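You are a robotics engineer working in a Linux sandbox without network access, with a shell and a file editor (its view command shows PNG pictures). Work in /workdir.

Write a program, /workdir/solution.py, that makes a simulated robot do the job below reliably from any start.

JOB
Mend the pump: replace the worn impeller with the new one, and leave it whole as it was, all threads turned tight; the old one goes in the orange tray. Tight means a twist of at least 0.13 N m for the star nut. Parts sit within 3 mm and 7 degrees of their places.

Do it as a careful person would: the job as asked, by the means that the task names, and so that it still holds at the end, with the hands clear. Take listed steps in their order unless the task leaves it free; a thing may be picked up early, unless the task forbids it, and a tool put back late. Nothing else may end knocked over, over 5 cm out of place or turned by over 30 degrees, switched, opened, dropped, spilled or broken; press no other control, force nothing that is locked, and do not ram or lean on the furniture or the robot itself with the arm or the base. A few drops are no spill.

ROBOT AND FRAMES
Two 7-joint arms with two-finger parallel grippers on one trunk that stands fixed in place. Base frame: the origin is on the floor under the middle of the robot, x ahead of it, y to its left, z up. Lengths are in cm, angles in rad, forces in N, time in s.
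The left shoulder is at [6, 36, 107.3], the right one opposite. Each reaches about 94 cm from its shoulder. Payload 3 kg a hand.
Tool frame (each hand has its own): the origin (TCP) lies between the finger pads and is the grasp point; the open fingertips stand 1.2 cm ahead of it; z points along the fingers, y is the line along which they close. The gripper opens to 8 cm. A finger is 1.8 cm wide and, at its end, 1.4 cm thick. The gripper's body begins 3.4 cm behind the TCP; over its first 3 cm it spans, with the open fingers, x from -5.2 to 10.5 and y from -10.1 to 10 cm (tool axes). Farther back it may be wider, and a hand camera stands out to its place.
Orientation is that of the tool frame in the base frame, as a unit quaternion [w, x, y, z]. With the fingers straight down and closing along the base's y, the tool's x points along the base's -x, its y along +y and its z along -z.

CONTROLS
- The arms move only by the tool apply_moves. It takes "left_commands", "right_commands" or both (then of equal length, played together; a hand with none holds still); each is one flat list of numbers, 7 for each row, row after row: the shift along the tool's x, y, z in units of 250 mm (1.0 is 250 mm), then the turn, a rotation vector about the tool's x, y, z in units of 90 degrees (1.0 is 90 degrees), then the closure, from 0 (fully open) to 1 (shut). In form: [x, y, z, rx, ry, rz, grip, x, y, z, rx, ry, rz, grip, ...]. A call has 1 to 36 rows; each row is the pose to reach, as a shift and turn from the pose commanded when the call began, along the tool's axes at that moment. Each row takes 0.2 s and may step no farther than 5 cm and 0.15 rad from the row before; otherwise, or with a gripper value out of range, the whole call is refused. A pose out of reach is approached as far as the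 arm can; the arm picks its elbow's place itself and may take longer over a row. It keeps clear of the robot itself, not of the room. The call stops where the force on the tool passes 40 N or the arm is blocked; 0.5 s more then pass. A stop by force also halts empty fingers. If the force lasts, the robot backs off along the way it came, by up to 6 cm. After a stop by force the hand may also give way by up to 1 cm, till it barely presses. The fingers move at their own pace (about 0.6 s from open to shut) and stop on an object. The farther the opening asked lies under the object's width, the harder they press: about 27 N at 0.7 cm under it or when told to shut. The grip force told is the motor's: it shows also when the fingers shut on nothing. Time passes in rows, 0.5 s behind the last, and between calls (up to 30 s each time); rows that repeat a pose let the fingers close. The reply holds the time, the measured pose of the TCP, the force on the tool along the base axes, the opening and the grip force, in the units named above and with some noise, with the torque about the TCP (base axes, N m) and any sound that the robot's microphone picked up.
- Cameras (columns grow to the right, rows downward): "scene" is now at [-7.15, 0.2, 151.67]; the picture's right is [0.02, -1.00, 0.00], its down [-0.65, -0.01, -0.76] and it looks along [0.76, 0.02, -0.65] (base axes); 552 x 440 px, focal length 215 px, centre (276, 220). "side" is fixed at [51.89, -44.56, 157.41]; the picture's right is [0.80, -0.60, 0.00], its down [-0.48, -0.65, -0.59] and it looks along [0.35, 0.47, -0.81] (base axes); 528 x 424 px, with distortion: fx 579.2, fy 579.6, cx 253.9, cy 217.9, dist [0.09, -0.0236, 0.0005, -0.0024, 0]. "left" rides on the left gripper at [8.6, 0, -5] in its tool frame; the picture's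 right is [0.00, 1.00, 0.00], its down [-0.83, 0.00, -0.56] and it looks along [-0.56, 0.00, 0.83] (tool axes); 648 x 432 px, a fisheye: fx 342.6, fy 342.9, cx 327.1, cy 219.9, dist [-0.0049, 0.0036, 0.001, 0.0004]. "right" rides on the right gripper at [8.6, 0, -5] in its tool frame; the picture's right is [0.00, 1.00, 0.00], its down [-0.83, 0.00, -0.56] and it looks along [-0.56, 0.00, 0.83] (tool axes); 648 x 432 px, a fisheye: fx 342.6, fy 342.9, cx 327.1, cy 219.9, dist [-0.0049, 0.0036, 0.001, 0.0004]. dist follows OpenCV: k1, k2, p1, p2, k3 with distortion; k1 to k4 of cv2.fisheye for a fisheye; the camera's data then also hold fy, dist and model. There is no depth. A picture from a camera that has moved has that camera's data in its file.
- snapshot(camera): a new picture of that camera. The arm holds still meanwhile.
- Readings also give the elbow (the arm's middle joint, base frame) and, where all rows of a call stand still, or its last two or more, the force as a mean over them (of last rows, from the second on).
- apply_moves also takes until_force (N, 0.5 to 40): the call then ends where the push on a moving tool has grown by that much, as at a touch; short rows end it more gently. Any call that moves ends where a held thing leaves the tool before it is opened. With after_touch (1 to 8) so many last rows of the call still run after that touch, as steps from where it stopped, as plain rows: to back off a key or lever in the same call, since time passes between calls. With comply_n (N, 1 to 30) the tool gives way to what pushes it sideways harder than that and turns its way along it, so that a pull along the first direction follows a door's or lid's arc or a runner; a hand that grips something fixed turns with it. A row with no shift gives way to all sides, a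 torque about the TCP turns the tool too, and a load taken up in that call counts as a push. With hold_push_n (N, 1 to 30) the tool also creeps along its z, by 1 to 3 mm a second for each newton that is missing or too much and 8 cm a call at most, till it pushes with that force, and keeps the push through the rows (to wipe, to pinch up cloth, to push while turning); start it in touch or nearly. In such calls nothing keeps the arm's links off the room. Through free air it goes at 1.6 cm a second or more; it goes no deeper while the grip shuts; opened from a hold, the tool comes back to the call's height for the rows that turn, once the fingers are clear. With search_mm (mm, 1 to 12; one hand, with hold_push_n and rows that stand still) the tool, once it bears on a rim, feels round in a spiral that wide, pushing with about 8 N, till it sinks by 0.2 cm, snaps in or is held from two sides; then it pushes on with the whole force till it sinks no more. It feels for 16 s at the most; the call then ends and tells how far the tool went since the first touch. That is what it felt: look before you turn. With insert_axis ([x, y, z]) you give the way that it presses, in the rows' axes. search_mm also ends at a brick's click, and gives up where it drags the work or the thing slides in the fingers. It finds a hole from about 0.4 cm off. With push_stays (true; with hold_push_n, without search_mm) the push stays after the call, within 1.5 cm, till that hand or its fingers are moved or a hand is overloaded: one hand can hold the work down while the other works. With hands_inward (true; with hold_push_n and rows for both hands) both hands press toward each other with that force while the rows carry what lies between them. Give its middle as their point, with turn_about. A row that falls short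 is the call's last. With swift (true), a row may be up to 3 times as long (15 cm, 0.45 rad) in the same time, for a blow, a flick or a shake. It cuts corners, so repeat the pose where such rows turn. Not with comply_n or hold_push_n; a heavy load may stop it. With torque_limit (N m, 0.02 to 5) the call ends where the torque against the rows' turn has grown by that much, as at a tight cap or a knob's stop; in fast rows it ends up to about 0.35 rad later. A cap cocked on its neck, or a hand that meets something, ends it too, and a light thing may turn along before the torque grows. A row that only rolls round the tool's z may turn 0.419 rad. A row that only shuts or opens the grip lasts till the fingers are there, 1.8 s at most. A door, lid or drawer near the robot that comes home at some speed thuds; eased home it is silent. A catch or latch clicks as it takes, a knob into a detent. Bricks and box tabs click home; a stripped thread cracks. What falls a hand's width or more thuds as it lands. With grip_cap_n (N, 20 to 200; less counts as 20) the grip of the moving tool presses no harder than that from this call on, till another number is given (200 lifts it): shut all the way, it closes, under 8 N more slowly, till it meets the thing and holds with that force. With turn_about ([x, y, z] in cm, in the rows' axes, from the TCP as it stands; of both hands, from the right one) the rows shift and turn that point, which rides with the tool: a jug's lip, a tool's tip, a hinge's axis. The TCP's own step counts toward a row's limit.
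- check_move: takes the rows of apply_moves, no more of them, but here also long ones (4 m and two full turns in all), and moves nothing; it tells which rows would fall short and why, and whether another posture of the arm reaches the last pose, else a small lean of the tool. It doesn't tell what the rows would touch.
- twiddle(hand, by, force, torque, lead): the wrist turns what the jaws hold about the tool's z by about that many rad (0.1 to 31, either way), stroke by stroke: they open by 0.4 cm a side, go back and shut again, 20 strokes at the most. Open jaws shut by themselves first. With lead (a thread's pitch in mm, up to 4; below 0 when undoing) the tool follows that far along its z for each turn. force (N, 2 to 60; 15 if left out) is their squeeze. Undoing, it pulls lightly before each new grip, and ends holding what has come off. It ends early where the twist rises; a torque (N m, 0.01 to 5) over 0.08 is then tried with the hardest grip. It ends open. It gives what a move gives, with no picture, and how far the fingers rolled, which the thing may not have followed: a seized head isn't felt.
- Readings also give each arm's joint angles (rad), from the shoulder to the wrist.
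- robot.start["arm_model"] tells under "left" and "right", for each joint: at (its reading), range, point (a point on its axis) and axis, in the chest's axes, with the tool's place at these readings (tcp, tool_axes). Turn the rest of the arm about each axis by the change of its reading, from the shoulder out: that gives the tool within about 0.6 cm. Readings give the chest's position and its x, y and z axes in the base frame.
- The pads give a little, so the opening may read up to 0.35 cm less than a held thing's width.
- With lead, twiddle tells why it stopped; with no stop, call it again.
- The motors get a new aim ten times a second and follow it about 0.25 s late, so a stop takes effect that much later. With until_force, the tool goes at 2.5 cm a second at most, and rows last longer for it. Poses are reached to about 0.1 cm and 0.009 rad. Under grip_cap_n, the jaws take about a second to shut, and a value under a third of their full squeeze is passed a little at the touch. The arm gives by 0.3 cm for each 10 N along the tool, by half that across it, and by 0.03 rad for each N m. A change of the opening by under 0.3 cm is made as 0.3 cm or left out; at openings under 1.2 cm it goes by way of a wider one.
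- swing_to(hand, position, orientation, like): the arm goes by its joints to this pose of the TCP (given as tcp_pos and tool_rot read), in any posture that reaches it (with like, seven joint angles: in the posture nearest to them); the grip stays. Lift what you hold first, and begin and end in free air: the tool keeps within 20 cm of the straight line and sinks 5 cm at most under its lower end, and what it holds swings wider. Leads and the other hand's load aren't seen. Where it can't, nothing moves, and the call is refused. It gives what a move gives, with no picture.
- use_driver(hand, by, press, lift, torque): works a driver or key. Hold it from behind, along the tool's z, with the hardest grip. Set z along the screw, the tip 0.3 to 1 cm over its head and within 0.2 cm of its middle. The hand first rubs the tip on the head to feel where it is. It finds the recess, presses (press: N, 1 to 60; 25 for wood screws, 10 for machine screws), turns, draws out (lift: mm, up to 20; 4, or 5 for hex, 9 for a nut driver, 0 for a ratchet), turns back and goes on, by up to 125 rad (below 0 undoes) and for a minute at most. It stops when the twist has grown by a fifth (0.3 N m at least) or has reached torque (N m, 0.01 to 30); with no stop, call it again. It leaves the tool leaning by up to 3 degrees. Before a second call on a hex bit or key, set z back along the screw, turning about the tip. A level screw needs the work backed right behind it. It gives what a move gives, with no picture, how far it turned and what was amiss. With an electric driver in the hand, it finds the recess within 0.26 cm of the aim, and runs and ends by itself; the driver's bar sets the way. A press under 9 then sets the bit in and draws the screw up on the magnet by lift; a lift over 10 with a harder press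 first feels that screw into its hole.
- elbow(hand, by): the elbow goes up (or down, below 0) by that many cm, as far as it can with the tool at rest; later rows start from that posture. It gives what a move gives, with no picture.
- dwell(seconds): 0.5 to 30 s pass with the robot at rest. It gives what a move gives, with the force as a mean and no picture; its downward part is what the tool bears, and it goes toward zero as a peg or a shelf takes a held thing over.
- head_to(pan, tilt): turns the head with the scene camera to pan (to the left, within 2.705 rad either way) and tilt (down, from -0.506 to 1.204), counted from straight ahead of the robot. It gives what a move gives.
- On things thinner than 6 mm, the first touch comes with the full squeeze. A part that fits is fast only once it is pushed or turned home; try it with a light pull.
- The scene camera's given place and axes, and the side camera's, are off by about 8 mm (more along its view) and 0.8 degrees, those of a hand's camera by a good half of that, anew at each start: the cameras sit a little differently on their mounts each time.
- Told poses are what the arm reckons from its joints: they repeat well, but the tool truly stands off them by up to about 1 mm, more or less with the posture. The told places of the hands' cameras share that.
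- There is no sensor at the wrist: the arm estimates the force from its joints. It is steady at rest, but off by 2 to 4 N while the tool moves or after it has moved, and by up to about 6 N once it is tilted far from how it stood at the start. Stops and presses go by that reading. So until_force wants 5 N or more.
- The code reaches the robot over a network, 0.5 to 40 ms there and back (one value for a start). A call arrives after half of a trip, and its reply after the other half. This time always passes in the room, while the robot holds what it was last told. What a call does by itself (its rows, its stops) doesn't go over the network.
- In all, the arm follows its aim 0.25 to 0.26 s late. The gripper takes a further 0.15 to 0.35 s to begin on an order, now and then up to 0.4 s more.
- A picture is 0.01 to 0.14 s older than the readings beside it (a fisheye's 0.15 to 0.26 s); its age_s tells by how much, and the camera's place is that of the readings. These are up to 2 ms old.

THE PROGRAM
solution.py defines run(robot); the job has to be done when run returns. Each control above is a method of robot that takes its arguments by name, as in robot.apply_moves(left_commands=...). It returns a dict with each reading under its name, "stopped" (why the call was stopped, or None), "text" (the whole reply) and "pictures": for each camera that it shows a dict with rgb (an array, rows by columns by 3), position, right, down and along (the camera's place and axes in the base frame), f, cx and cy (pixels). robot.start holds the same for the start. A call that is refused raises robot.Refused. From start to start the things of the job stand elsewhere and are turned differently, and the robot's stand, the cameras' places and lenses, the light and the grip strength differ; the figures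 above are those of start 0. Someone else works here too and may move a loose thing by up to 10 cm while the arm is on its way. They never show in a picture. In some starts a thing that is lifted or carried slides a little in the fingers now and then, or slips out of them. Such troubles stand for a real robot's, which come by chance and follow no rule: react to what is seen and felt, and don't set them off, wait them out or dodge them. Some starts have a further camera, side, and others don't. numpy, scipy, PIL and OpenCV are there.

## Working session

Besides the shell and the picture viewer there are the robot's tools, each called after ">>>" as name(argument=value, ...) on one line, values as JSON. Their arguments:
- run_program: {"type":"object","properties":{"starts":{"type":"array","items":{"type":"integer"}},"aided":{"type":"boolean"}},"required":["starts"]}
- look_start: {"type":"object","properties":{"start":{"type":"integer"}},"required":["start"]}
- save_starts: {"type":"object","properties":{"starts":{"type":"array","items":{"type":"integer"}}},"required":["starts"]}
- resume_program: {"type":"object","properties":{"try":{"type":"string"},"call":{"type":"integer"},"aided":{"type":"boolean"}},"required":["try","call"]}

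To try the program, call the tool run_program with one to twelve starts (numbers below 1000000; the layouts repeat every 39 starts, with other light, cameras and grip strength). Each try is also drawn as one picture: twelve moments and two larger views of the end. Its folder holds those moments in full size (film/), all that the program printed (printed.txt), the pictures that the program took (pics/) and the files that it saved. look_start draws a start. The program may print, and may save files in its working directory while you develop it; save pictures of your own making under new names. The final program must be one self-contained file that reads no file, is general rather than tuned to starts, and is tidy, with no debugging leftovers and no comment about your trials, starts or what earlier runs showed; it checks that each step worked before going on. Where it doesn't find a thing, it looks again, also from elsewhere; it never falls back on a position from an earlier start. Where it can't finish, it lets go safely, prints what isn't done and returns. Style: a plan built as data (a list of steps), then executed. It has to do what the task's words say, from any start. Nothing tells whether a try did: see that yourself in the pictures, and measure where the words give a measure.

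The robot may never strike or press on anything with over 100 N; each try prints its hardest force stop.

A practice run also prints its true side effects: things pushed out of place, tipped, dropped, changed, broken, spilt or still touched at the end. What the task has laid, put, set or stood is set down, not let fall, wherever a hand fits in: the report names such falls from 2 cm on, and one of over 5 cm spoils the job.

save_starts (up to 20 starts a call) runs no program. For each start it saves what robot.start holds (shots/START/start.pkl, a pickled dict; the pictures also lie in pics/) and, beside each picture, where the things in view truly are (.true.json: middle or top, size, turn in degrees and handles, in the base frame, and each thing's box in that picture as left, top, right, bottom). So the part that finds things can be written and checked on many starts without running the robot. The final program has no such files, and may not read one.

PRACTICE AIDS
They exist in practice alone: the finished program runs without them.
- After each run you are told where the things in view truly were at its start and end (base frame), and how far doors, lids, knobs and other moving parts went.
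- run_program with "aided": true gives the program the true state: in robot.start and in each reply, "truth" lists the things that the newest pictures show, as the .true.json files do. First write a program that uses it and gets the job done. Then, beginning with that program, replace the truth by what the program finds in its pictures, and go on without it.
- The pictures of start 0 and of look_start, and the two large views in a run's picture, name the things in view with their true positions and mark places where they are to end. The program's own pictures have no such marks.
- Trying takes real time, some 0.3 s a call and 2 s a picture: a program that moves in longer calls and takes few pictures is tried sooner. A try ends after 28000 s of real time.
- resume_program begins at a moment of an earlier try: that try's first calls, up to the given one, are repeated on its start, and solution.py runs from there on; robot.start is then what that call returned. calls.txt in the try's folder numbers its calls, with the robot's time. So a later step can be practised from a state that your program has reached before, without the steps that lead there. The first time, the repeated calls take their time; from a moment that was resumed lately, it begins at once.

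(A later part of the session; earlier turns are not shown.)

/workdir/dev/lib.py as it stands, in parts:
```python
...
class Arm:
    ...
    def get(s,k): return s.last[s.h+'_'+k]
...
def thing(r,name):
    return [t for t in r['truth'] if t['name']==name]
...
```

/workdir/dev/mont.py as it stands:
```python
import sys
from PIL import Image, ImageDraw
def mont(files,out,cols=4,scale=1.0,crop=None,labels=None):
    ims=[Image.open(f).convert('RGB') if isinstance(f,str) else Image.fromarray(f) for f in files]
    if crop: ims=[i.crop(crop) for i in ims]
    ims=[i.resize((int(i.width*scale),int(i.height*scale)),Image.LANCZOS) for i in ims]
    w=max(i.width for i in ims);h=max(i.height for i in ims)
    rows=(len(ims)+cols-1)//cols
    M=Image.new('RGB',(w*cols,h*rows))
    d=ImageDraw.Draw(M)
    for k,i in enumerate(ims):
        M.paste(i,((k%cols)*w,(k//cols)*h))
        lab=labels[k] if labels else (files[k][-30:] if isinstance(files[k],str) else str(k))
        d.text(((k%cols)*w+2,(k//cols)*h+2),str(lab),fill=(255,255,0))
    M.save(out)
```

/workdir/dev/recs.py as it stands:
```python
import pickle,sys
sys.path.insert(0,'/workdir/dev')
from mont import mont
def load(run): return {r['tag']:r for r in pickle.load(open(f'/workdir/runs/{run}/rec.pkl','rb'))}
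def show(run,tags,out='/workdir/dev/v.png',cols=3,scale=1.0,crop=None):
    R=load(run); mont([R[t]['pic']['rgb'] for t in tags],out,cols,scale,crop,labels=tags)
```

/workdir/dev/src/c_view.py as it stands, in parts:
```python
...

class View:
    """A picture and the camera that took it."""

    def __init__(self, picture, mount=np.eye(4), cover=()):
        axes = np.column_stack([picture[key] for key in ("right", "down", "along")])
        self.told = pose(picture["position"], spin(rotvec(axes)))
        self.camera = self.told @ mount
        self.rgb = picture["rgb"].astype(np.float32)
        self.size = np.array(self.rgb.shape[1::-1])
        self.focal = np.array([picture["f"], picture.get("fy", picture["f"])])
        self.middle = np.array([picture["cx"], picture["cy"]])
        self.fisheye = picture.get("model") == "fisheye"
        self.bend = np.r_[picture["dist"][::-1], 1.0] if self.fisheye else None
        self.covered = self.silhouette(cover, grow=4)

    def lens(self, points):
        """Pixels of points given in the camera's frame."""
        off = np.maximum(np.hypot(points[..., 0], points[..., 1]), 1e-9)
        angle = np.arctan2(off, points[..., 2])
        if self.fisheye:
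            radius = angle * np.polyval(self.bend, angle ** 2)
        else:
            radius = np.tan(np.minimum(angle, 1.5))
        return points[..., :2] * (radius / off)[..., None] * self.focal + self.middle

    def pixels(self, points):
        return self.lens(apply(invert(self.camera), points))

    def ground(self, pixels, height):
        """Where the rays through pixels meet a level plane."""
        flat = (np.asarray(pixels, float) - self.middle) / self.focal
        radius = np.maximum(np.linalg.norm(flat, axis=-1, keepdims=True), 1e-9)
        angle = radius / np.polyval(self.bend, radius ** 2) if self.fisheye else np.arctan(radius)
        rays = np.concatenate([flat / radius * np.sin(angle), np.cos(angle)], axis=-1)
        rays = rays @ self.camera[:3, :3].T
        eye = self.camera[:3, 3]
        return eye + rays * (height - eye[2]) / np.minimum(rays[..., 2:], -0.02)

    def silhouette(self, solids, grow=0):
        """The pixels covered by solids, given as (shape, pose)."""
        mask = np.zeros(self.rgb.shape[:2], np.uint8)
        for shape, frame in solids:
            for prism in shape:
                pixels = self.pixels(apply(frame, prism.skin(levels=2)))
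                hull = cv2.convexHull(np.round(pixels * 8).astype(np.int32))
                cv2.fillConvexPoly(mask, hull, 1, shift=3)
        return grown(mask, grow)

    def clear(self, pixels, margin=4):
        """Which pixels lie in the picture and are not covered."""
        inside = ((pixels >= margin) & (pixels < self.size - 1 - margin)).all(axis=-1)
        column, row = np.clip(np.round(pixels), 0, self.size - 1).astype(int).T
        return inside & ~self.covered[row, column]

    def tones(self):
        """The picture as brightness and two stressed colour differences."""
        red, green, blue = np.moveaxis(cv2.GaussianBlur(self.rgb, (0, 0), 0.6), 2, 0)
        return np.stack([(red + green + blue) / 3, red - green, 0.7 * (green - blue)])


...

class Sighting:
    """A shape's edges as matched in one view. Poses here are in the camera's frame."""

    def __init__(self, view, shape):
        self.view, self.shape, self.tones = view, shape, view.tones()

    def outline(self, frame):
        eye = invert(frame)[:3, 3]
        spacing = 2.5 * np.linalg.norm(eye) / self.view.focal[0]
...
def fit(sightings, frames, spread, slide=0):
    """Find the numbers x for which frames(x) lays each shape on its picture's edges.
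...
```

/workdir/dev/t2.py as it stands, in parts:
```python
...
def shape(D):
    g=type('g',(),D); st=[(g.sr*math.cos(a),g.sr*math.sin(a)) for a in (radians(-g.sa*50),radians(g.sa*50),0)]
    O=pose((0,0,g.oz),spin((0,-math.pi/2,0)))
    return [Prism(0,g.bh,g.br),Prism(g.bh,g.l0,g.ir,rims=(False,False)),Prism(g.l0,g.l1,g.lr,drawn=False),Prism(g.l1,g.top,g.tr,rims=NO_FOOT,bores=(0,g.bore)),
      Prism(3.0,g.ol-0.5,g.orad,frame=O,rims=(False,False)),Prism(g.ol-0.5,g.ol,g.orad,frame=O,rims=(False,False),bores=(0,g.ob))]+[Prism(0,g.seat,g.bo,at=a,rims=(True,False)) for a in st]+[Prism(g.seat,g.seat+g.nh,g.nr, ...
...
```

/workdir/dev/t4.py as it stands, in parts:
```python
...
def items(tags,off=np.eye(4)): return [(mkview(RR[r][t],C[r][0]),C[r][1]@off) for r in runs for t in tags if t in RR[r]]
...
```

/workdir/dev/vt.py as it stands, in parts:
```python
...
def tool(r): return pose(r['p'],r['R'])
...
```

```bash
cd /workdir; cp -r dev/src dev/src_old; cat > dev/src/a_geom.py <<'EOF'
"""Mend the drain pump: swap the worn impeller for the new one.

The hand cameras find the parts by colour and then by fitting their known shapes
to the edges in the picture. PLAN, at the end, lists the steps of the job.

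Lengths are in cm, angles in rad, forces in N. A pose is a 4 x 4 matrix. A part's
own frame has its origin in the middle of its foot and z up along its axis; the
pump's frame lies on the flange, with x toward the stud opposite the outlet.
"""
import copy
import itertools
import math
from dataclasses import dataclass
from functools import lru_cache
from math import radians

import cv2
import numpy as np
from scipy.ndimage import map_coordinates
from scipy.spatial.transform import Rotation

UP = np.array([0.0, 0.0, 1.0])


class Trouble(Exception):
    """Something did not go as the step expected."""


# ---------------------------------------------------------------- geometry

def spin(vector):
    return Rotation.from_rotvec(np.array(vector, float)).as_matrix()


def rotvec(matrix):
    return Rotation.from_matrix(matrix).as_rotvec()


def pose(position=(0, 0, 0), rotation=None):
    result = np.eye(4)
    result[:3, 3] = position
    if rotation is not None:
        result[:3, :3] = rotation
    return result


def upright(position, yaw=0.0):
    return pose(position, spin(yaw * UP))


def downward(position, yaw=0.0, pitch=0.0):
    """A tool pose with the fingers down; pitch leans them away from the camera."""
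    return pose(position, spin(yaw * UP) @ spin((0, math.pi - pitch, 0)))


def apply(frame, points):
    return np.asarray(points, float) @ frame[:3, :3].T + frame[:3, 3]


def invert(frame):
    return pose(-frame[:3, :3].T @ frame[:3, 3], frame[:3, :3].T)


def shifted(frame, offset):
    return pose(frame[:3, 3] + offset, frame[:3, :3])


def raised(frame, height):
    return shifted(frame, height * UP)


def turned(frame, yaw):
    """The frame turned about the upright line through its origin."""
    return pose(frame[:3, 3], spin(yaw * UP) @ frame[:3, :3])


def nudged(frame, change):
    """The frame moved by a small shift and turn along its own axes."""
    return frame @ pose(change[:3], spin(change[3:]))


def heading(frame):
    return math.atan2(-frame[0, 1], frame[1, 1])


def wrap(angle):
    return (angle + math.pi) % math.tau - math.pi


def apart(first, second):
    """Level distance between two poses."""
    return float(np.linalg.norm(first[:2, 3] - second[:2, 3]))


class Prism:
    """A solid whose section is a rounded rectangle: a box, a cylinder or a tray.

    rims says which ends show their outer edge, bores gives the radius of a hole in
    each end, and one that is not drawn has no edges to look for. A shape is a list
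    of prisms.
    """

    def __init__(self, z0, z1, radius=0.0, half=(0.0, 0.0), at=(0.0, 0.0), frame=np.eye(4),
                 rims=(True, True), bores=(0.0, 0.0), drawn=True):
        self.frame = frame @ pose((*at, 0))
        self.back = invert(self.frame)
        self.ends, self.radius, self.half = (z0, z1), radius, np.array(half, float)
        self.rims, self.bores, self.drawn = rims, bores, drawn
        count = max(int(16 * self.half.max() + 13 * radius), 16)
        rings = [self.ring(z, count)[0] for z in np.linspace(z0, z1, int(2 * (z1 - z0)) + 2)]
        self.hull = np.vstack([rings[0], rings[-1]])
        shrink = [] if bores[1] else np.linspace(0, 1, count // 6, endpoint=False)
        self.skin = np.vstack(rings + [rings[-1] * (part, part, 1) for part in shrink])

    def ring(self, z, count, radius=None):
        """Points round the section at height z and their tangents, in its own frame."""
        radius = self.radius if radius is None else radius
        if not self.half.any():
            angle = (np.arange(count) + 0.5) * math.tau / count
            out = np.column_stack([np.cos(angle), np.sin(angle)])
            flat = radius * out
        else:
            along = np.linspace(-1, 1, max(count // 4, 2))
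            side = np.column_stack([np.ones_like(along), along])
            quarter = np.array([[0, 1], [-1, 0]])
            turns = [np.linalg.matrix_power(quarter, k) for k in range(4)]
            out = np.vstack([np.tile(turn[0], (len(along), 1)) for turn in turns])
            flat = np.vstack([side @ turn for turn in turns]) * self.half + radius * out
        level = np.zeros(len(flat))
        return (np.column_stack([flat, level + z]),
                np.column_stack([-out[:, 1], out[:, 0], level]))

    def outside(self, points):
        """Signed distances of points beyond its sides and beyond its ends."""
        x, y, z = np.moveaxis(apply(self.back, points), -1, 0)
        x, y = np.abs(x) - self.half[0], np.abs(y) - self.half[1]
        side = np.hypot(np.maximum(x, 0), np.maximum(y, 0)) + np.minimum(np.maximum(x, y), 0)
        return side - self.radius, np.maximum(self.ends[0] - z, z - self.ends[1])

    def distance(self, points):
        """Signed distance of points from its surface."""
        side, end = self.outside(points)
        return (np.hypot(np.maximum(side, 0), np.maximum(end, 0))
                + np.minimum(np.maximum(side, end), 0))

    def edges(self, eye, spacing):
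        """Points and tangents of the lines that it may show to an eye."""
        eye = apply(self.back, eye)
        lines = []
        for z, rim, bore in zip(self.ends, self.rims, self.bores):
            for radius in [self.radius] * rim + [bore] * bool(bore):
                girth = math.tau * radius + 4 * self.half.sum()
                lines.append(self.ring(z, max(int(girth / spacing), 12), radius))
        span = np.linalg.norm(eye[:2])
        if not self.half.any() and span > 1.2 * self.radius:
            heights = np.arange(self.ends[0] + spacing, self.ends[1] - spacing / 2, spacing)
            for side in (-1, 1):
                angle = math.atan2(eye[1], eye[0]) + side * math.acos(self.radius / span)
                foot = self.radius * np.array([math.cos(angle), math.sin(angle), 0])
                lines.append((foot + np.outer(heights, UP), np.tile(UP, (len(heights), 1))))
        points, tangents = map(np.vstack, zip(*lines))
        return apply(self.frame, points), tangents @ self.frame[:3, :3].T


def box(x, y, z):
    return Prism(*z, half=((x[1] - x[0]) / 2, (y[1] - y[0]) / 2), at=(sum(x) / 2, sum(y) / 2),
                 drawn=False)


def placed(shape, frame):
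    moved = [copy.copy(prism) for prism in shape]
    for prism in moved:
        prism.frame = frame @ prism.frame
        prism.back = invert(prism.frame)
    return moved


def hull(shape):
    return np.vstack([apply(prism.frame, prism.hull) for prism in shape])


def skin(shape):
    return np.vstack([apply(prism.frame, prism.skin) for prism in shape])


def distance(shape, points):
    return np.min([prism.distance(points) for prism in shape], axis=0)


def hidden(shape, points, eye):
    """Which of the points the shape hides from the eye."""
    toward = eye - points
    toward /= np.linalg.norm(toward, axis=1, keepdims=True)
    steps = np.geomspace(0.08, 14, 26)[:, None, None]
    return (distance(shape, points + steps * toward) < -0.025).any(axis=0)


EOF
cat > dev/src/b_parts.py <<'EOF'
# --------------------------------------------------- the things of the job

@dataclass(eq=False)
class Kind:
    """A kind of thing.

    colour bounds its tints (see View.balance), width is where the fingers hold it,
    ledge is the height that the fingertips must stay above, and period is the turn
    after which it looks the same again (0 for a round thing).
    """
    name: str
    shape: list
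    colour: tuple
    width: float = 0.0
    ledge: float = 0.0
    period: float = 0.0
    count: int = 1

    def yaws(self):
        return np.arange(0, self.period + 0.01, radians(12))


@dataclass(eq=False)
class Slot:
    """A part's place on the pump.

    pin is how far the shaft or studs stand above its seat, and rest how far above
    its seat the part lies before it is pushed or screwed home.
    """
    seat: np.ndarray
    pin: float
    rest: float = 0.0


@dataclass(eq=False)
class Thing:
    """Its frame is in the pump's if it has a slot, and in the tool's while it is held."""
    kind: Kind
    frame: np.ndarray
    slot: Slot = None


FLANGE = 4.6
THREAD_PITCH = 0.08
STUDS = [(4.2 * math.cos(radians(a)), 4.2 * math.sin(radians(a))) for a in (-125, 125, 0)]
OUTLET = pose((0, 0, 1.4), spin((0, -math.pi / 2, 0)))
TOP_RIM, NO_RIMS = (False, True), (False, False)

MOTOR = [
    Prism(-0.6, 0, 3.4), Prism(0, 0.25, 2.9, rims=TOP_RIM, bores=(0, 2.7)),
    Prism(0, 2.55, 0.29, rims=TOP_RIM),
    *[Prism(-0.6, 0, 0.75, at=at) for at in STUDS],
    *[Prism(0, 3.55, 0.24, at=at, rims=TOP_RIM) for at in STUDS],
    box((-6.1, 3.7), (-3.8, 3.8), (-FLANGE, -2.6)), box((-4.8, 2.5), (-2.6, 2.6), (-2.6, -0.6))]
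HOUSING_SHAPE = [
    Prism(0, 2.7, 3.3), Prism(2.7, 4.7, 1.48, rims=TOP_RIM, bores=(0, 1.17)),
    Prism(3.0, 5.8, 0.9, frame=OUTLET, rims=NO_RIMS, bores=(0, 0.7)),
    *[Prism(0, 2.7, 0.65, at=at, bores=(0.3, 0.3)) for at in STUDS]]
IMPELLER_SHAPE = [Prism(0, 0.25, 2.2, bores=(0.3, 0)),
                  Prism(0.25, 2.02, 0.85, rims=TOP_RIM, bores=(0, 0.3))]

TRAY = Kind("orange tray", [Prism(0, 2.5, 0.8, half=(4.7, 3.7), bores=(0, 0.5))],
            ((0.66, 9), (-9, -0.42), (-9, 9)), period=math.pi)
HOUSING = Kind("housing", HOUSING_SHAPE, ((0.14, 0.42), (-0.32, 0.02), (-0.45, 9)),
               width=2.95, ledge=2.7, period=math.tau)
NEW = Kind("new impeller", IMPELLER_SHAPE, ((0.2, 0.8), (-9, -0.5), (-9, 9)), width=1.6, ledge=1.1)
WORN = Kind("worn impeller", IMPELLER_SHAPE, ((0.33, 0.72), (-0.5, -0.08), (-9, 9)),
            width=1.6, ledge=1.1)
KEEPER = Kind("keeper", [Prism(0.05, 1.35, 0.7, bores=(0.3, 0))],
              ((0.55, 9), (-0.42, 9), (-9, 9)), width=1.3)
NUT = Kind("star nut", [Prism(0.03, 1.4, 0.97, bores=(0.24, 0.24))],
           ((0.1, 0.4), (-0.12, 0.2), (-9, 9)), width=2.0, count=3)
KINDS = (TRAY, HOUSING, NEW, WORN, KEEPER, NUT)

IMPELLER_SLOT = Slot(pose(), pin=2.55)
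KEEPER_SLOT = Slot(pose((0, 0, 2.0)), pin=0.55, rest=0.4)
HOUSING_SLOT = Slot(pose(), pin=3.55)
NUT_SLOTS = [Slot(pose((*at, 2.7)), pin=0.85, rest=0.5) for at in STUDS]


@lru_cache(maxsize=64)
def hand_shape(gap):
    """The gripper in its tool frame: four finger boxes, the body, the camera, the wrist."""
    half = gap / 2
    spans = [((half, half + 1.4), 0.9, (-1.1, 1.2)), ((half + 0.5, half + 2.4), 1.1, (-3.4, -1.1))]
    fingers = [box((-x, x), sorted(side * v for v in y), z) for y, x, z in spans for side in (-1, 1)]
    return fingers + [box((-2.2, 2.2), (-10.2, 10.2), (-7, -3.4)),
                      box((-3.2, 3.2), (-10.4, 10.4), (-13, -7)),
                      box((-5.4, -2.2), (-1.8, 1.8), (-10, -3.9)),
                      box((7.2, 11.2), (-1.5, 1.5), (-10, -4.6)),
                      Prism(-28, -13, 6.0)]


EOF
python3 - <<'EOF'
s=open('/workdir/dev/src/c_view.py').read()
head=s[:s.index('class View:')]
tail=s[s.index('class Sighting:'):]
view='''class View:
    """A picture, the camera that took it, and the pixels that are covered in it."""

    def __init__(self, picture, mount=np.eye(4)):
        axes = np.column_stack([picture[key] for key in ("right", "down", "along")])
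        self.told = pose(picture["position"], spin(rotvec(axes)))
        self.camera = self.told @ mount
        self.rgb = picture["rgb"].astype(np.float32)
        self.size = np.array(self.rgb.shape[1::-1])
        self.focal = np.array([picture["f"], picture.get("fy", picture["f"])])
        self.middle = np.array([picture["cx"], picture["cy"]])
        self.fisheye = picture.get("model") == "fisheye"
        self.bend = np.r_[picture["dist"][::-1], 1.0] if self.fisheye else None
        self.grid = np.dstack(np.meshgrid(*map(np.arange, self.size)))
        self.covered = np.linalg.norm(self.grid - self.middle, axis=2) > 0.52 * self.size[0]
        soft = cv2.GaussianBlur(self.rgb, (0, 0), 1.0) + 4
        red, green, blue = np.moveaxis(np.log(soft), 2, 0)
        self.tints = np.dstack([red - green, blue - green, np.log(soft.mean(axis=2))])

    def lens(self, points):
        """Pixels of points given in the camera's frame."""
        off = np.maximum(np.hypot(points[..., 0], points[..., 1]), 1e-9)
        angle = np.arctan2(off, points[..., 2])
        if self.fisheye:
            radius = angle * np.polyval(self.bend, angle ** 2)
        else:
            radius = np.tan(np.minimum(angle, 1.5))
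        return points[..., :2] * (radius / off)[..., None] * self.focal + self.middle

    def pixels(self, points):
        return self.lens(apply(invert(self.camera), points))

    def ground(self, pixels, height):
        """Where the rays through pixels meet a level plane."""
        flat = (np.asarray(pixels, float) - self.middle) / self.focal
        radius = np.maximum(np.linalg.norm(flat, axis=-1, keepdims=True), 1e-9)
        angle = radius / np.polyval(self.bend, radius ** 2) if self.fisheye else np.arctan(radius)
        rays = np.concatenate([flat / radius * np.sin(angle), np.cos(angle)], axis=-1)
        rays = rays @ self.camera[:3, :3].T
        eye = self.camera[:3, 3]
        return eye + rays * (height - eye[2]) / np.minimum(rays[..., 2:], -0.02)

    def silhouette(self, shape):
        mask = np.zeros(self.rgb.shape[:2], np.uint8)
        for prism in shape:
            corners = np.round(self.pixels(hull([prism])) * 8).astype(np.int32)
            cv2.fillConvexPoly(mask, cv2.convexHull(corners), 1, shift=3)
        return mask.astype(bool)

    def without(self, mask):
        """The same view with more of it covered."""
        view = copy.copy(self)
        view.covered = self.covered | mask
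        return view

    def behind(self, shape, margin=4):
        return self.without(grown(self.silhouette(shape), margin))

    def clear(self, pixels, margin=4):
        """Which pixels lie in the picture and are not covered."""
        inside = ((pixels >= margin) & (pixels < self.size - 1 - margin)).all(axis=-1)
        column, row = np.clip(np.round(pixels), 0, self.size - 1).astype(int).T
        return inside & ~self.covered[row, column]

    def shows(self, shape):
        """The share of a shape that is in sight."""
        return self.clear(self.pixels(skin(shape))).mean()

    def marks(self, colour):
        """The clear pixels whose tints lie within a colour's bounds."""
        low, high = np.array(colour, float).T
        mask = cv2.morphologyEx(cv2.inRange(self.tints, low, high), cv2.MORPH_OPEN, np.ones((3, 3)))
        return (mask > 0) & ~self.covered

    def balance(self, board):
        """Count the tints (log of red/green, blue/green and brightness) from the board's."""
        teal = board & self.marks(TEAL)
        if teal.sum() < 500:
            raise Trouble("the board is not in the picture")
        self.tints = self.tints - np.median(self.tints[teal], axis=0)

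    def tones(self):
        """The picture as brightness and two stressed colour differences."""
        red, green, blue = np.moveaxis(cv2.GaussianBlur(self.rgb, (0, 0), 0.6), 2, 0)
        return np.stack([(red + green + blue) / 3, red - green, 0.7 * (green - blue)])


def grown(mask, by):
    return cv2.dilate(mask.astype(np.uint8), np.ones((2 * by + 1,) * 2, np.uint8)).astype(bool)


def blobs(mask, least=20):
    """The connected patches of a mask, largest first."""
    count, labels, stats, _ = cv2.connectedComponentsWithStats(mask.astype(np.uint8))
    areas = stats[:, cv2.CC_STAT_AREA]
    order = sorted(range(1, count), key=lambda label: -areas[label])
    return [labels == label for label in order[:8] if areas[label] >= least]


def centroid(mask):
    moments = cv2.moments(mask.astype(np.uint8))
    return np.array([moments["m10"], moments["m01"]]) / moments["m00"]


def settle(view, marks, shape, frame):
    """Slide a shape over the marked pixels; gives how well it covers them, and where."""
    height = hull(placed(shape, frame))[:, 2].mean()
    for _ in range(4):
        inner = view.silhouette(placed(shape, frame)) & ~view.covered
        near = grown(inner, 2 + int(0.25 * math.sqrt(inner.sum()))) & marks
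        if not near.any():
            return 0.0, frame
        here, there = view.ground([centroid(inner), centroid(near)], height)
        frame = shifted(frame, there - here)
        if np.linalg.norm(there - here) < 0.1:
            break
    return (inner & near).sum() / (inner | near).sum(), frame


def explain(view, marks, blob, kind, height):
    """The pose, standing at that height, in which a kind best explains a blob."""
    middle = hull(kind.shape)[:, 2].mean()
    foot = view.ground(centroid(blob), height + middle) - middle * UP
    expected = view.silhouette(placed(kind.shape, pose(foot))).sum()
    if not 0.3 * expected < blob.sum() < 3 * expected:
        return 0.0, None
    return max((settle(view, marks, kind.shape, upright(foot, yaw)) for yaw in kind.yaws()),
               key=lambda found: found[0])


'''
tail+='''

def fit_standing(view, shape, frame, spread, slide):
    """Refine where a shape stands (x, y, z, yaw); gives the share found and the pose."""
    def moved(x):
        return turned(shifted(frame, x[:3]), x[3])

    x, (share,) = fit([Sighting(view, shape)], lambda x: [invert(view.camera) @ moved(x)],
                      spread, slide)
    return share, moved(x)


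'''
open('/workdir/dev/src/c_view.py','w').write(head+"TEAL = ((-0.6, -0.1), (-0.16, 0.2), (2.7, 9))\n\n\n"+view+tail)
EOF
cat > dev/t6.py <<'EOF'
exec(open('/workdir/dev/vt.py').read().split('def mkview')[0])
L=pickle.load(open('/workdir/dev/layouts.pkl','rb'))
def rect(view):
    best=None
    for b in blobs(view.marks(TEAL),300)[:4]:
        pts=view.ground(view.grid[b][::3],75)[:,:2].astype(np.float32)
        c,sz,a=cv2.minAreaRect(pts)
        if best is None: best=(c,sorted(sz),b.sum())
    return best
import collections
for s in range(39):
    st=pickle.load(open(f'/workdir/shots/{s}/start.pkl','rb'))
    out=[]
    for cam in ('left','right','scene'):
        r=rect(View(st['pictures'][cam]))
        out.append('none' if r is None else '%5.1f %5.1f | %4.0f %4.0f'%(r[0][0]-L[s]['c'][0]+2.5,r[0][1]-L[s]['c'][1],*r[1]))
    print(s,'   '.join(out),np.round(st['left_tcp_pos']),np.round(st['right_tcp_pos']),np.round(st['chest position'],1))
EOF
python3 dev/t6.py
```

```text
0   1.0  -1.0 |   30   66     0.3  -0.2 |   30   66    -0.1  -0.3 |   28   64 [ 48.  24. 108.] [ 52. -17. 102.] [  0.   -0.  107.3]
1   0.1   0.1 |   29   64    -0.0  -0.9 |   29   64     2.0   0.5 |   27   64 [ 50.  30. 110.] [ 56. -17. 106.] [  0.    0.  107.3]
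2   1.3  -1.7 |   30   68    -0.4  -0.5 |   29   64    -1.0  -0.9 |   29   65 [ 58.  36. 104.] [ 62. -15. 107.] [  0.   -0.  107.3]
3  -0.6   0.1 |   28   64   none    -0.1  -0.9 |   28   64 [ 50.  30. 107.] [ 51. -10. 106.] [ -0.    0.  107.3]
4  -1.1   0.0 |   29   64     0.8   0.4 |   30   66    -2.0   0.4 |   28   64 [ 56.  37. 101.] [ 56. -14. 106.] [ -0.    0.  107.3]
5   1.2  -0.0 |   30   67    -0.1  -0.5 |   29   65     2.0   1.3 |   28   65 [ 43.  29. 111.] [ 41.  -4. 108.] [ -0.    0.  107.3]
6   0.4  -0.6 |   30   66    -0.1  -2.9 |   29   60     1.2  -0.4 |   29   65 [ 49.  33. 109.] [ 65. -20. 102.] [ -0.    0.  107.3]
7  -0.2  -1.2 |   29   66     0.1  -3.1 |   29   60     0.8   0.9 |   28   64 [ 47.  29. 104.] [ 62. -26. 106.] [  0.   -0.  107.3]
8   0.4  -1.0 |   29   65     0.1   0.5 |   29   66     1.8  -0.0 |   29   64 [ 47.  24. 110.] [ 53. -20. 104.] [ -0.   -0.  107.3]
9  -0.3  -0.5 |   29   65     0.2  -0.9 |   29   64     1.8   0.7 |   29   65 [ 61.  29. 102.] [ 52. -15. 103.] [  0.    0.  107.3]
10   0.0  -0.2 |   30   66     0.3  -0.1 |   29   65     0.5   1.4 |   29   65 [ 43.  29. 109.] [ 52. -18. 110.] [  0.   -0.  107.3]
11  -0.1   0.1 |   29   64     1.1   0.5 |   30   66     1.5  -1.6 |   30   66 [ 52.  31. 104.] [ 50. -16. 107.] [  0.    0.  107.3]
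12  -0.6   0.3 |   29   64     0.4  -0.1 |   30   67    -0.2  -1.3 |   29   65 [ 53.  30. 103.] [ 52. -15. 106.] [  0.    0.  107.3]
13  -0.1  -1.0 |   30   66    -0.5   1.0 |   30   66     2.6   1.0 |   29   66 [ 52.  29. 102.] [ 55. -18. 106.] [  0.   -0.  107.3]
14  -0.1  -0.8 |   29   66    -0.9  -0.3 |   29   64     2.4   1.4 |   29   66 [ 55.  29. 109.] [ 55. -16. 109.] [  0.   -0.  107.3]
15   0.2  -0.6 |   29   65    -0.4  -0.4 |   29   65     1.8   1.5 |   30   66 [ 50.  33. 110.] [ 62. -13. 103.] [  0.    0.  107.3]
16   0.3   0.0 |   30   66     0.2  -0.5 |   29   64     1.3   0.4 |   28   65 [ 63.  28. 109.] [ 51. -13. 110.] [  0.    0.  107.3]
17   0.4  -0.5 |   30   66     0.9   1.4 |   30   68     1.0  -1.1 |   28   65 [ 52.  23. 101.] [ 59. -20. 101.] [ -0.    0.  107.3]
18   0.4   0.2 |   29   65     0.4   0.2 |   30   67    -0.3  -1.4 |   29   65 [ 57.  17. 105.] [ 57. -27. 102.] [ -0.    0.  107.3]
19   0.2  -0.5 |   29   66     0.2  -0.4 |   30   66    -1.6   0.2 |   28   64 [ 53.  24. 102.] [ 49. -19. 103.] [ -0.   -0.  107.3]
20   0.3  -1.0 |   30   67    -0.4  -1.5 |   28   62     0.7  -0.9 |   29   65 [ 56.  27. 103.] [ 58. -23. 104.] [ -0.    0.  107.3]
21  -0.3   0.0 |   29   65    -0.3  -0.4 |   29   64     0.8   1.1 |   28   65 [ 60.  30. 103.] [ 52. -19. 104.] [  0.    0.  107.3]
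22  -1.1   1.3 |   28   63     0.1  -0.2 |   29   65     1.6   0.8 |   29   66 [ 50.  27. 103.] [ 56. -29. 103.] [  0.    0.  107.3]
23  -0.1  -0.1 |   29   65    -0.9 -22.9 |   20   28    -1.4  -0.1 |   28   64 [ 46.  31. 109.] [ 60. -16. 109.] [ -0.    0.  107.3]
24  -0.6  -0.4 |   29   65    -0.1  -0.3 |   29   65     3.9   1.3 |   30   66 [ 54.  27. 102.] [ 56. -13. 108.] [ -0.   -0.  107.3]
25  -0.0  -0.2 |   30   67    -0.2   0.3 |   29   65    -1.8   2.1 |   27   64 [ 59.  25. 103.] [ 58. -23. 103.] [  0.   -0.  107.3]
26  -0.2   0.7 |   29   65     0.3   1.0 |   30   67    -3.7  -0.2 |   27   64 [ 50.  15. 110.] [ 60. -36. 111.] [  0.    0.  107.3]
27   0.4  -0.1 |   29   65    -0.1  -3.4 |   29   60    -0.4  -1.2 |   28   64 [ 47.  24. 104.] [ 65. -22. 104.] [  0.   -0.  107.3]
28  -0.5  -0.0 |   29   64    -0.5  -0.2 |   29   66    -0.4   0.9 |   28   64 [ 59.  25. 103.] [ 64. -24. 106.] [ -0.    0.  107.3]
29  -0.5  -0.5 |   30   66    -0.5  -3.2 |   29   59     2.4   0.6 |   28   65 [ 62.  32. 101.] [ 61. -24. 102.] [ -0.    0.  107.3]
30  -0.3  -0.5 |   30   66    -0.4  -0.2 |   29   64     0.2   1.6 |   29   66 [ 63.  24. 110.] [ 51. -26. 107.] [  0.    0.  107.3]
31  -0.6  -0.8 |   29   66    -0.6   0.2 |   30   66     0.4   1.0 |   28   64 [ 57.  34. 104.] [ 60. -12. 103.] [  0.   -0.  107.3]
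32   0.5   0.4 |   30   66     0.9   1.0 |   30   67    -0.1   2.1 |   28   65 [ 53.  26. 106.] [ 56. -18. 109.] [  0.    0.  107.3]
33  -0.0  -0.4 |   29   65     0.2  -0.3 |   29   65     2.7   1.2 |   28   65 [ 53.  39. 101.] [ 54. -16. 106.] [ -0.   -0.  107.3]
34  -0.3   1.1 |   29   63    -1.5  -2.8 |   29   60    -0.1   4.5 |   28   65 [ 58.  31. 102.] [ 64. -24. 106.] [ -0.   -0.  107.3]
35  -0.4   0.5 |   29   65    -0.7  -0.9 |   29   64     2.4   0.2 |   28   65 [ 53.  20. 102.] [ 47. -28. 104.] [ -0.    0.  107.3]
36  -0.6  -0.1 |   30   65    -0.2  -0.2 |   29   64     2.0  -0.6 |   28   65 [ 49.  29. 105.] [ 53. -14. 110.] [ -0.    0.  107.3]
37  -0.2  -0.3 |   29   66    -0.1  -0.2 |   29   65    -0.4  -0.3 |   29   65 [ 49.  19. 110.] [ 47. -22. 105.] [ -0.    0.  107.3]
38   0.2   0.1 |   30   66    -0.9  -1.0 |   28   64     4.0   1.1 |   30   67 [ 53.  31. 104.] [ 58. -13. 109.] [ -0.   -0.  107.3]
```

```bash
cd /workdir; cat > dev/t6.py <<'EOF'
exec(open('/workdir/dev/vt.py').read().split('def mkview')[0])
L=pickle.load(open('/workdir/dev/layouts.pkl','rb'))
A=[];W=[]
for s in range(39):
    st=pickle.load(open(f'/workdir/shots/{s}/start.pkl','rb'))
    for cam in ('left','right','scene'):
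        v=View(st['pictures'][cam]); g=v.ground(v.grid,75)[...,:2]-L[s]['c']
        m=(g[...,0]>-15)&(g[...,0]<10)&(abs(g[...,1])<30)&~v.covered
        w=(g[...,0]>-23)&(g[...,0]<15)&(abs(g[...,1])<42)&(abs(g[...,1])>36)&~v.covered
        u=v.tints[m][:,0]; k=u<np.percentile(u,20)+0.1
        A.append(np.r_[np.median(v.tints[m][k],0),np.percentile(u[k],95),np.median(v.tints[w],0)])
        if s in(3,23): print(s,cam,A[-1].round(2))
A=np.array(A); print(A.min(0).round(2),A.max(0).round(2),A.mean(0).round(2),A.std(0).round(3),sep='\n')
EOF
python3 dev/t6.py
```

```text
3 left [-0.18 -0.06  4.12 -0.14  0.21 -0.38  4.34]
3 right [-0.07 -0.1   4.2  -0.02  0.32 -0.42  4.76]
3 scene [-0.21 -0.02  4.24 -0.16  0.18 -0.33  4.62]
23 left [-0.22  0.01  4.46 -0.18  0.16 -0.29  4.65]
23 right [-0.1  -0.06  4.35 -0.05  0.29 -0.37  4.54]
23 scene [-0.22  0.01  4.37 -0.17  0.17 -0.29  4.57]
[-0.31 -0.1   3.94 -0.28  0.08 -0.42  4.06]
[-0.07  0.13  4.58 -0.02  0.32 -0.19  4.83]
[-0.21  0.02  4.26 -0.17  0.18 -0.29  4.46]
[0.042 0.041 0.107 0.043 0.04  0.043 0.152]
```

```bash
cd /workdir; python3 - <<'EOF'
s=open('/workdir/dev/src/c_view.py').read()
s=s.replace("TEAL = ((-0.6, -0.1), (-0.16, 0.2), (2.7, 9))\n\n\n","")
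a=s.index("    def balance(self, board):"); b=s.index("    def tones(self):")
s=s[:a]+'''    def balance(self):
        """Count the tints (log of red/green, blue/green and brightness) from the board's.

        The board is the least red thing among the clear pixels.
        """
        tints = self.tints[~self.covered]
        if len(tints):
            teal = tints[:, 0] < np.percentile(tints[:, 0], 20) + 0.1
            self.tints = self.tints - np.median(tints[teal], axis=0)

'''+s[b:]
s=s.replace('''def settle(view''','''def find_board(view, level):
    """The blue-green job board as a flat prism, or None if it is not all in the picture."""
    for redness in (-0.1, -0.05, -0.15, 0.0):
        for blob in blobs(view.marks(((-0.7, redness), (-0.2, 0.25), (2.7, 9))), 1000):
            points = view.ground(view.grid[blob], level)[:, :2].astype(np.float32)
            middle, size, angle = cv2.minAreaRect(points)
            if 25 < min(size) < 35 and 58 < max(size) < 74:
                yaw = radians(angle + 90 * (size[0] > size[1]))
                return Prism(-1, 0, half=np.sort(size) / 2,
                             frame=upright((*middle, level), wrap(2 * yaw) / 2))
    return None


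def settle(view''')
open('/workdir/dev/src/c_view.py','w').write(s)
EOF
cat > dev/src/d_bench.py <<'EOF'
# ------------------------------------------------- what is known of the bench

class Bench:
    """The board, the pump and the things on them, as last seen."""

    def __init__(self):
        self.level = 75.0
        self.board = None
        self.pump = None
        self.things = []

    def where(self, thing):
        return self.pump @ thing.frame if thing.slot else thing.frame

    def solid(self, thing):
        return placed(thing.kind.shape, self.where(thing))

    def in_slot(self, slot):
        return next((thing for thing in self.things if thing.slot is slot), None)

    def loose(self, kind):
        return [thing for thing in self.things if thing.kind is kind and not thing.slot]

    def pump_shape(self, but=None):
        """The motor and all that is fitted to it, in the pump's frame."""
        fitted = [thing for thing in self.things if thing.slot and thing is not but]
        return MOTOR + [prism for thing in fitted for prism in placed(thing.kind.shape, thing.frame)]

    def floor(self, frame):
        """The height at which a thing stands there: on the board or in the tray."""
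        inside = any(distance(self.solid(tray), (*frame[:2, 3], self.level + 1)) < 0
                     for tray in self.loose(TRAY))
        return self.level + 0.4 * inside

    def on_board(self, view):
        """The view with only the board left clear, and its tints counted from the board's."""
        view = view.without(self.board.outside(view.ground(view.grid, self.level))[0] > -0.6)
        view.balance()
        return view

    def update(self, view, held):
        """Bring the list of loose things up to date with a view of the board."""
        view = view.behind(placed(self.pump_shape(), self.pump), 6)
        for kind in KINDS:
            count = kind.count - sum(thing.kind is kind for thing in self.things if thing.slot)
            seen, unseen = self.spot(view, kind)
            others = [thing for thing in self.things if thing.slot or thing.kind is not kind]
            self.things = others + (seen + unseen)[:count - (kind is held)]
            if kind is not TRAY:
                view = view.behind([prism for thing in seen for prism in self.solid(thing)], 2)

    def spot(self, view, kind):
        """Things of a kind that a view shows, and known ones that are out of its sight."""
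        seen, unseen = [], []
        marks = view.marks(kind.colour)
        for thing in self.loose(kind):
            if view.shows(self.solid(thing)) < 0.7:
                unseen.append(thing)
                continue
            score, frame = settle(view, marks, kind.shape, thing.frame)
            if score > 0.65:
                thing.frame = frame if apart(frame, thing.frame) > 0.6 else thing.frame
                seen.append(thing)
                marks = marks & ~grown(view.silhouette(placed(kind.shape, frame)), 3)
        found = [explain(view, marks, blob, kind, self.level) for blob in blobs(marks)]
        for score, frame in sorted(found, key=lambda pair: -pair[0]):
            if score > 0.55 and view.shows(placed(kind.shape, frame)) > 0.6:
                if kind is not TRAY:
                    frame[2, 3] = self.floor(frame)
                same = [thing for thing in unseen if apart(thing.frame, frame) < 2.5]
                unseen = [thing for thing in unseen if thing not in same]
                seen.append(same[0] if same else Thing(kind, frame))
                seen[-1].frame = frame
        return seen, unseen

EOF
cat > dev/t7.py <<'EOF'
exec(open('/workdir/dev/vt.py').read().split('def mkview')[0])
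cal=pickle.load(open('/workdir/dev/cal.pkl','rb'))
def truth(r,name): return [t for t in r['truth'] if t['name']==name]
NAMES={'orange tray':TRAY,'pump housing':HOUSING,'new impeller':NEW,'worn impeller':WORN,'impeller keeper':KEEPER,'star nut':NUT}
def setup(r,M,P):
    b=Bench(); b.level=75.1; b.pump=P
    b.board=Prism(-1,0,half=(15,33),frame=pose((P[0,3]-2.5,P[1,3],75.1)))
    held=None; loose=[]; T=tool(r)
    hs=[]
    for t in r['truth']:
        k=NAMES.get(t['name'])
        if k is None: continue
        c=np.array(t['centre'],float); foot=np.array([c[0],c[1],t['foot_top_z'][0]])
        yaw=radians(t['yaw']+90)
        if k is HOUSING: foot[:2]+=0.5*np.array([math.cos(yaw),math.sin(yaw)])
        if k.width and abs(r['gap']-k.width)<0.2 and np.linalg.norm(foot+(k.ledge+1.45)*UP-T[:3,3])<1: held=k; hs=placed(k.shape,upright(foot,yaw)); continue
        if foot[2]>78: b.things.append(Thing(k,invert(P)@upright(foot,yaw),HOUSING_SLOT))
        else: loose.append((k,foot,yaw))
    v=View(r['pic'],M).behind(placed(hand_shape(round(r['gap'],1))[:4],T)+hs,6)
    return b,b.on_board(v),held,loose
if __name__=='__main__':
  for run in sys.argv[1:]:
    R=load(run); M,P=cal.get(run,cal['012_start1']); t0=time.time(); n=0; errs=[]
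    for tag,r in R.items():
        b,v,held,loose=setup(r,M,P); b.update(v,held); n+=1
        vv=v.behind(placed(b.pump_shape(),P),6)
        got=[t for t in b.things if not t.slot]
        for k,foot,yaw in loose:
            m=[t for t in got if t.kind is k and np.linalg.norm(t.frame[:2,3]-foot[:2])<1.5]
            sh=vv.shows(placed(k.shape,upright(foot,yaw)))
            if m:
                got.remove(m[0]); errs.append(np.linalg.norm(m[0].frame[:2,3]-foot[:2]))
                if k.period and abs(wrap((heading(m[0].frame)-yaw)*math.tau/k.period))>0.5: print(run,tag,'yaw off',k.name,round(math.degrees(heading(m[0].frame)-yaw)))
            elif sh>0.7: print(run,tag,'MISS',k.name,foot,round(sh,2),'score %.2f'%settle(vv,vv.marks(k.colour),k.shape,upright(foot,yaw))[0])
        for t in got: print(run,tag,'FALSE',t.kind.name,t.frame[:3,3].round(1))
    print(run,'n',n,'s/pic %.2f'%((time.time()-t0)/n),'found',len(errs),'err',np.percentile(errs,[50,90,100]).round(2))
EOF
python3 dev/t7.py 012_start1 012_start2 012_start3 2>&1 | tail -60
```

```text
012_start1 n 44 s/pic 0.50 found 76 err [0.26 0.71 1.02]
012_start2 over yaw off orange tray 97
012_start2 y30 yaw off orange tray 85
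012_start2 y-70 yaw off orange tray 85
012_start2 y-170 yaw off orange tray 85
012_start2 nut0 above yaw off orange tray 85
012_start2 nut0 at yaw off orange tray 85
012_start2 nut0 held yaw off orange tray 85
012_start2 nut0 up yaw off orange tray 85
012_start2 no nuts yaw off orange tray 97
012_start2 housing held yaw off orange tray 97
012_start2 housing up yaw off orange tray 97
012_start2 open0 yaw off orange tray 97
012_start2 open-80 yaw off orange tray 85
012_start2 open-160 MISS star nut [65.9 33.4 75.1] 1.0 score 0.46
012_start2 open-160 MISS star nut [66.  28.9 75.1] 1.0 score 0.51
012_start2 open-160 yaw off orange tray 97
012_start2 keeper held yaw off orange tray 97
012_start2 keeper up yaw off orange tray 97
012_start2 no keeper yaw off orange tray 97
012_start2 no keeper top yaw off orange tray 85
012_start2 worn up yaw off orange tray 97
012_start2 worn down MISS star nut [65.9 33.4 75.1] 0.77 score 0.69
012_start2 bare0 yaw off orange tray 97
012_start2 bare-80 yaw off orange tray 85
012_start2 bare-160 MISS star nut [66.  28.9 75.1] 1.0 score 0.45
012_start2 bare-160 yaw off orange tray 85
012_start2 bare top yaw off orange tray 85
012_start2 n 44 s/pic 0.51 found 77 err [0.27 0.61 1.34]
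012_start3 over yaw off orange tray 85
012_start3 y30 yaw off orange tray 85
012_start3 y-170 yaw off orange tray 85
012_start3 nut0 above yaw off orange tray 85
012_start3 nut0 at yaw off orange tray 85
012_start3 nut0 held yaw off orange tray 85
012_start3 nut0 up yaw off orange tray 85
012_start3 no nuts yaw off orange tray 97
012_start3 housing held yaw off orange tray 97
012_start3 housing up yaw off orange tray 85
012_start3 open0 yaw off orange tray 97
012_start3 open-80 MISS new impeller [68.7 10.6 75.1] 1.0 score 0.48
012_start3 open-80 yaw off orange tray 97
012_start3 open-160 MISS star nut [71.1 33.6 75.1] 1.0 score 0.53
012_start3 open-160 MISS star nut [71.9 21.4 75.1] 1.0 score 0.53
012_start3 open-160 yaw off orange tray 85
012_start3 keeper held MISS star nut [71.9 21.4 75.1] 0.7 score 0.73
012_start3 keeper held yaw off orange tray 97
012_start3 keeper up yaw off orange tray 97
012_start3 no keeper yaw off orange tray 97
012_start3 no keeper top yaw off orange tray 97
012_start3 worn held yaw off orange tray 97
012_start3 worn up yaw off orange tray 97
012_start3 bare0 yaw off orange tray 97
012_start3 bare-80 MISS new impeller [68.7 10.6 75.1] 1.0 score 0.52
012_start3 bare-80 yaw off orange tray 85
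012_start3 bare-160 MISS star nut [71.1 33.6 75.1] 0.89 score 0.51
012_start3 bare-160 MISS star nut [71.9 21.3 75.1] 1.0 score 0.53
012_start3 bare-160 yaw off orange tray 85
012_start3 bare top yaw off orange tray 97
012_start3 n 44 s/pic 0.49 found 74 err [0.26 0.49 0.88]
```

```bash
cd /workdir; sed -i 's/yaw=radians(t\[.yaw.\]+90)/yaw=radians(t["yaw"]+90*(k is not TRAY))/' dev/t7.py; cat > dev/t8.py <<'EOF'
exec(open('/workdir/dev/t7.py').read().split("if __name__")[0])
ims=[];labs=[]
for run,tag in [('012_start3','open-80'),('012_start3','open-160'),('012_start2','open-160'),('012_start3','over'),('012_start5','keeper parked'),('012_start5','worn parked'),('012_start15','nut1 parked'),('012_start15','bare0')]:
    r=load(run)[tag]; M,P=cal[run]; b,v,held,loose=setup(r,M,P); v=v.behind(placed(b.pump_shape(),P),6)
    for k,foot,yaw in loose:
        sh=placed(k.shape,upright(foot,yaw))
        if v.shows(sh)<0.7 or k in(TRAY,HOUSING): continue
        px=v.pixels(hull(sh)); c=px.mean(0); h=int(max(np.ptp(px,axis=0))*0.9)
        m=v.marks(k.colour); s=v.silhouette(sh)
        im=(np.clip(v.rgb/255,0,1)**0.7*255).astype('uint8')
        M2=np.array([[80/h,0,80-80/h*c[0]],[0,80/h,80-80/h*c[1]]])
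        a=cv2.warpAffine(im,M2,(160,160),flags=cv2.INTER_CUBIC)
        mm=cv2.warpAffine(np.dstack([m,s,0*s]).astype('uint8')*255,M2,(160,160),flags=cv2.INTER_NEAREST)
        ims.append(np.hstack([a,mm])); labs.append('%s %s %.2f'%(run[4:],tag,settle(v,m,k.shape,upright(foot,yaw))[0]))
mont(ims,'dev/v.png',4,labels=labs)
EOF
python3 dev/t8.py
```

```text
Traceback (most recent call last):
  File "/workdir/dev/t8.py", line 4, in <module>
    r=load(run)[tag]; M,P=cal[run]; b,v,held,loose=setup(r,M,P); v=v.behind(placed(b.pump_shape(),P),6)
      ~~~~~~~~~^^^^^
KeyError: 'keeper parked'
```

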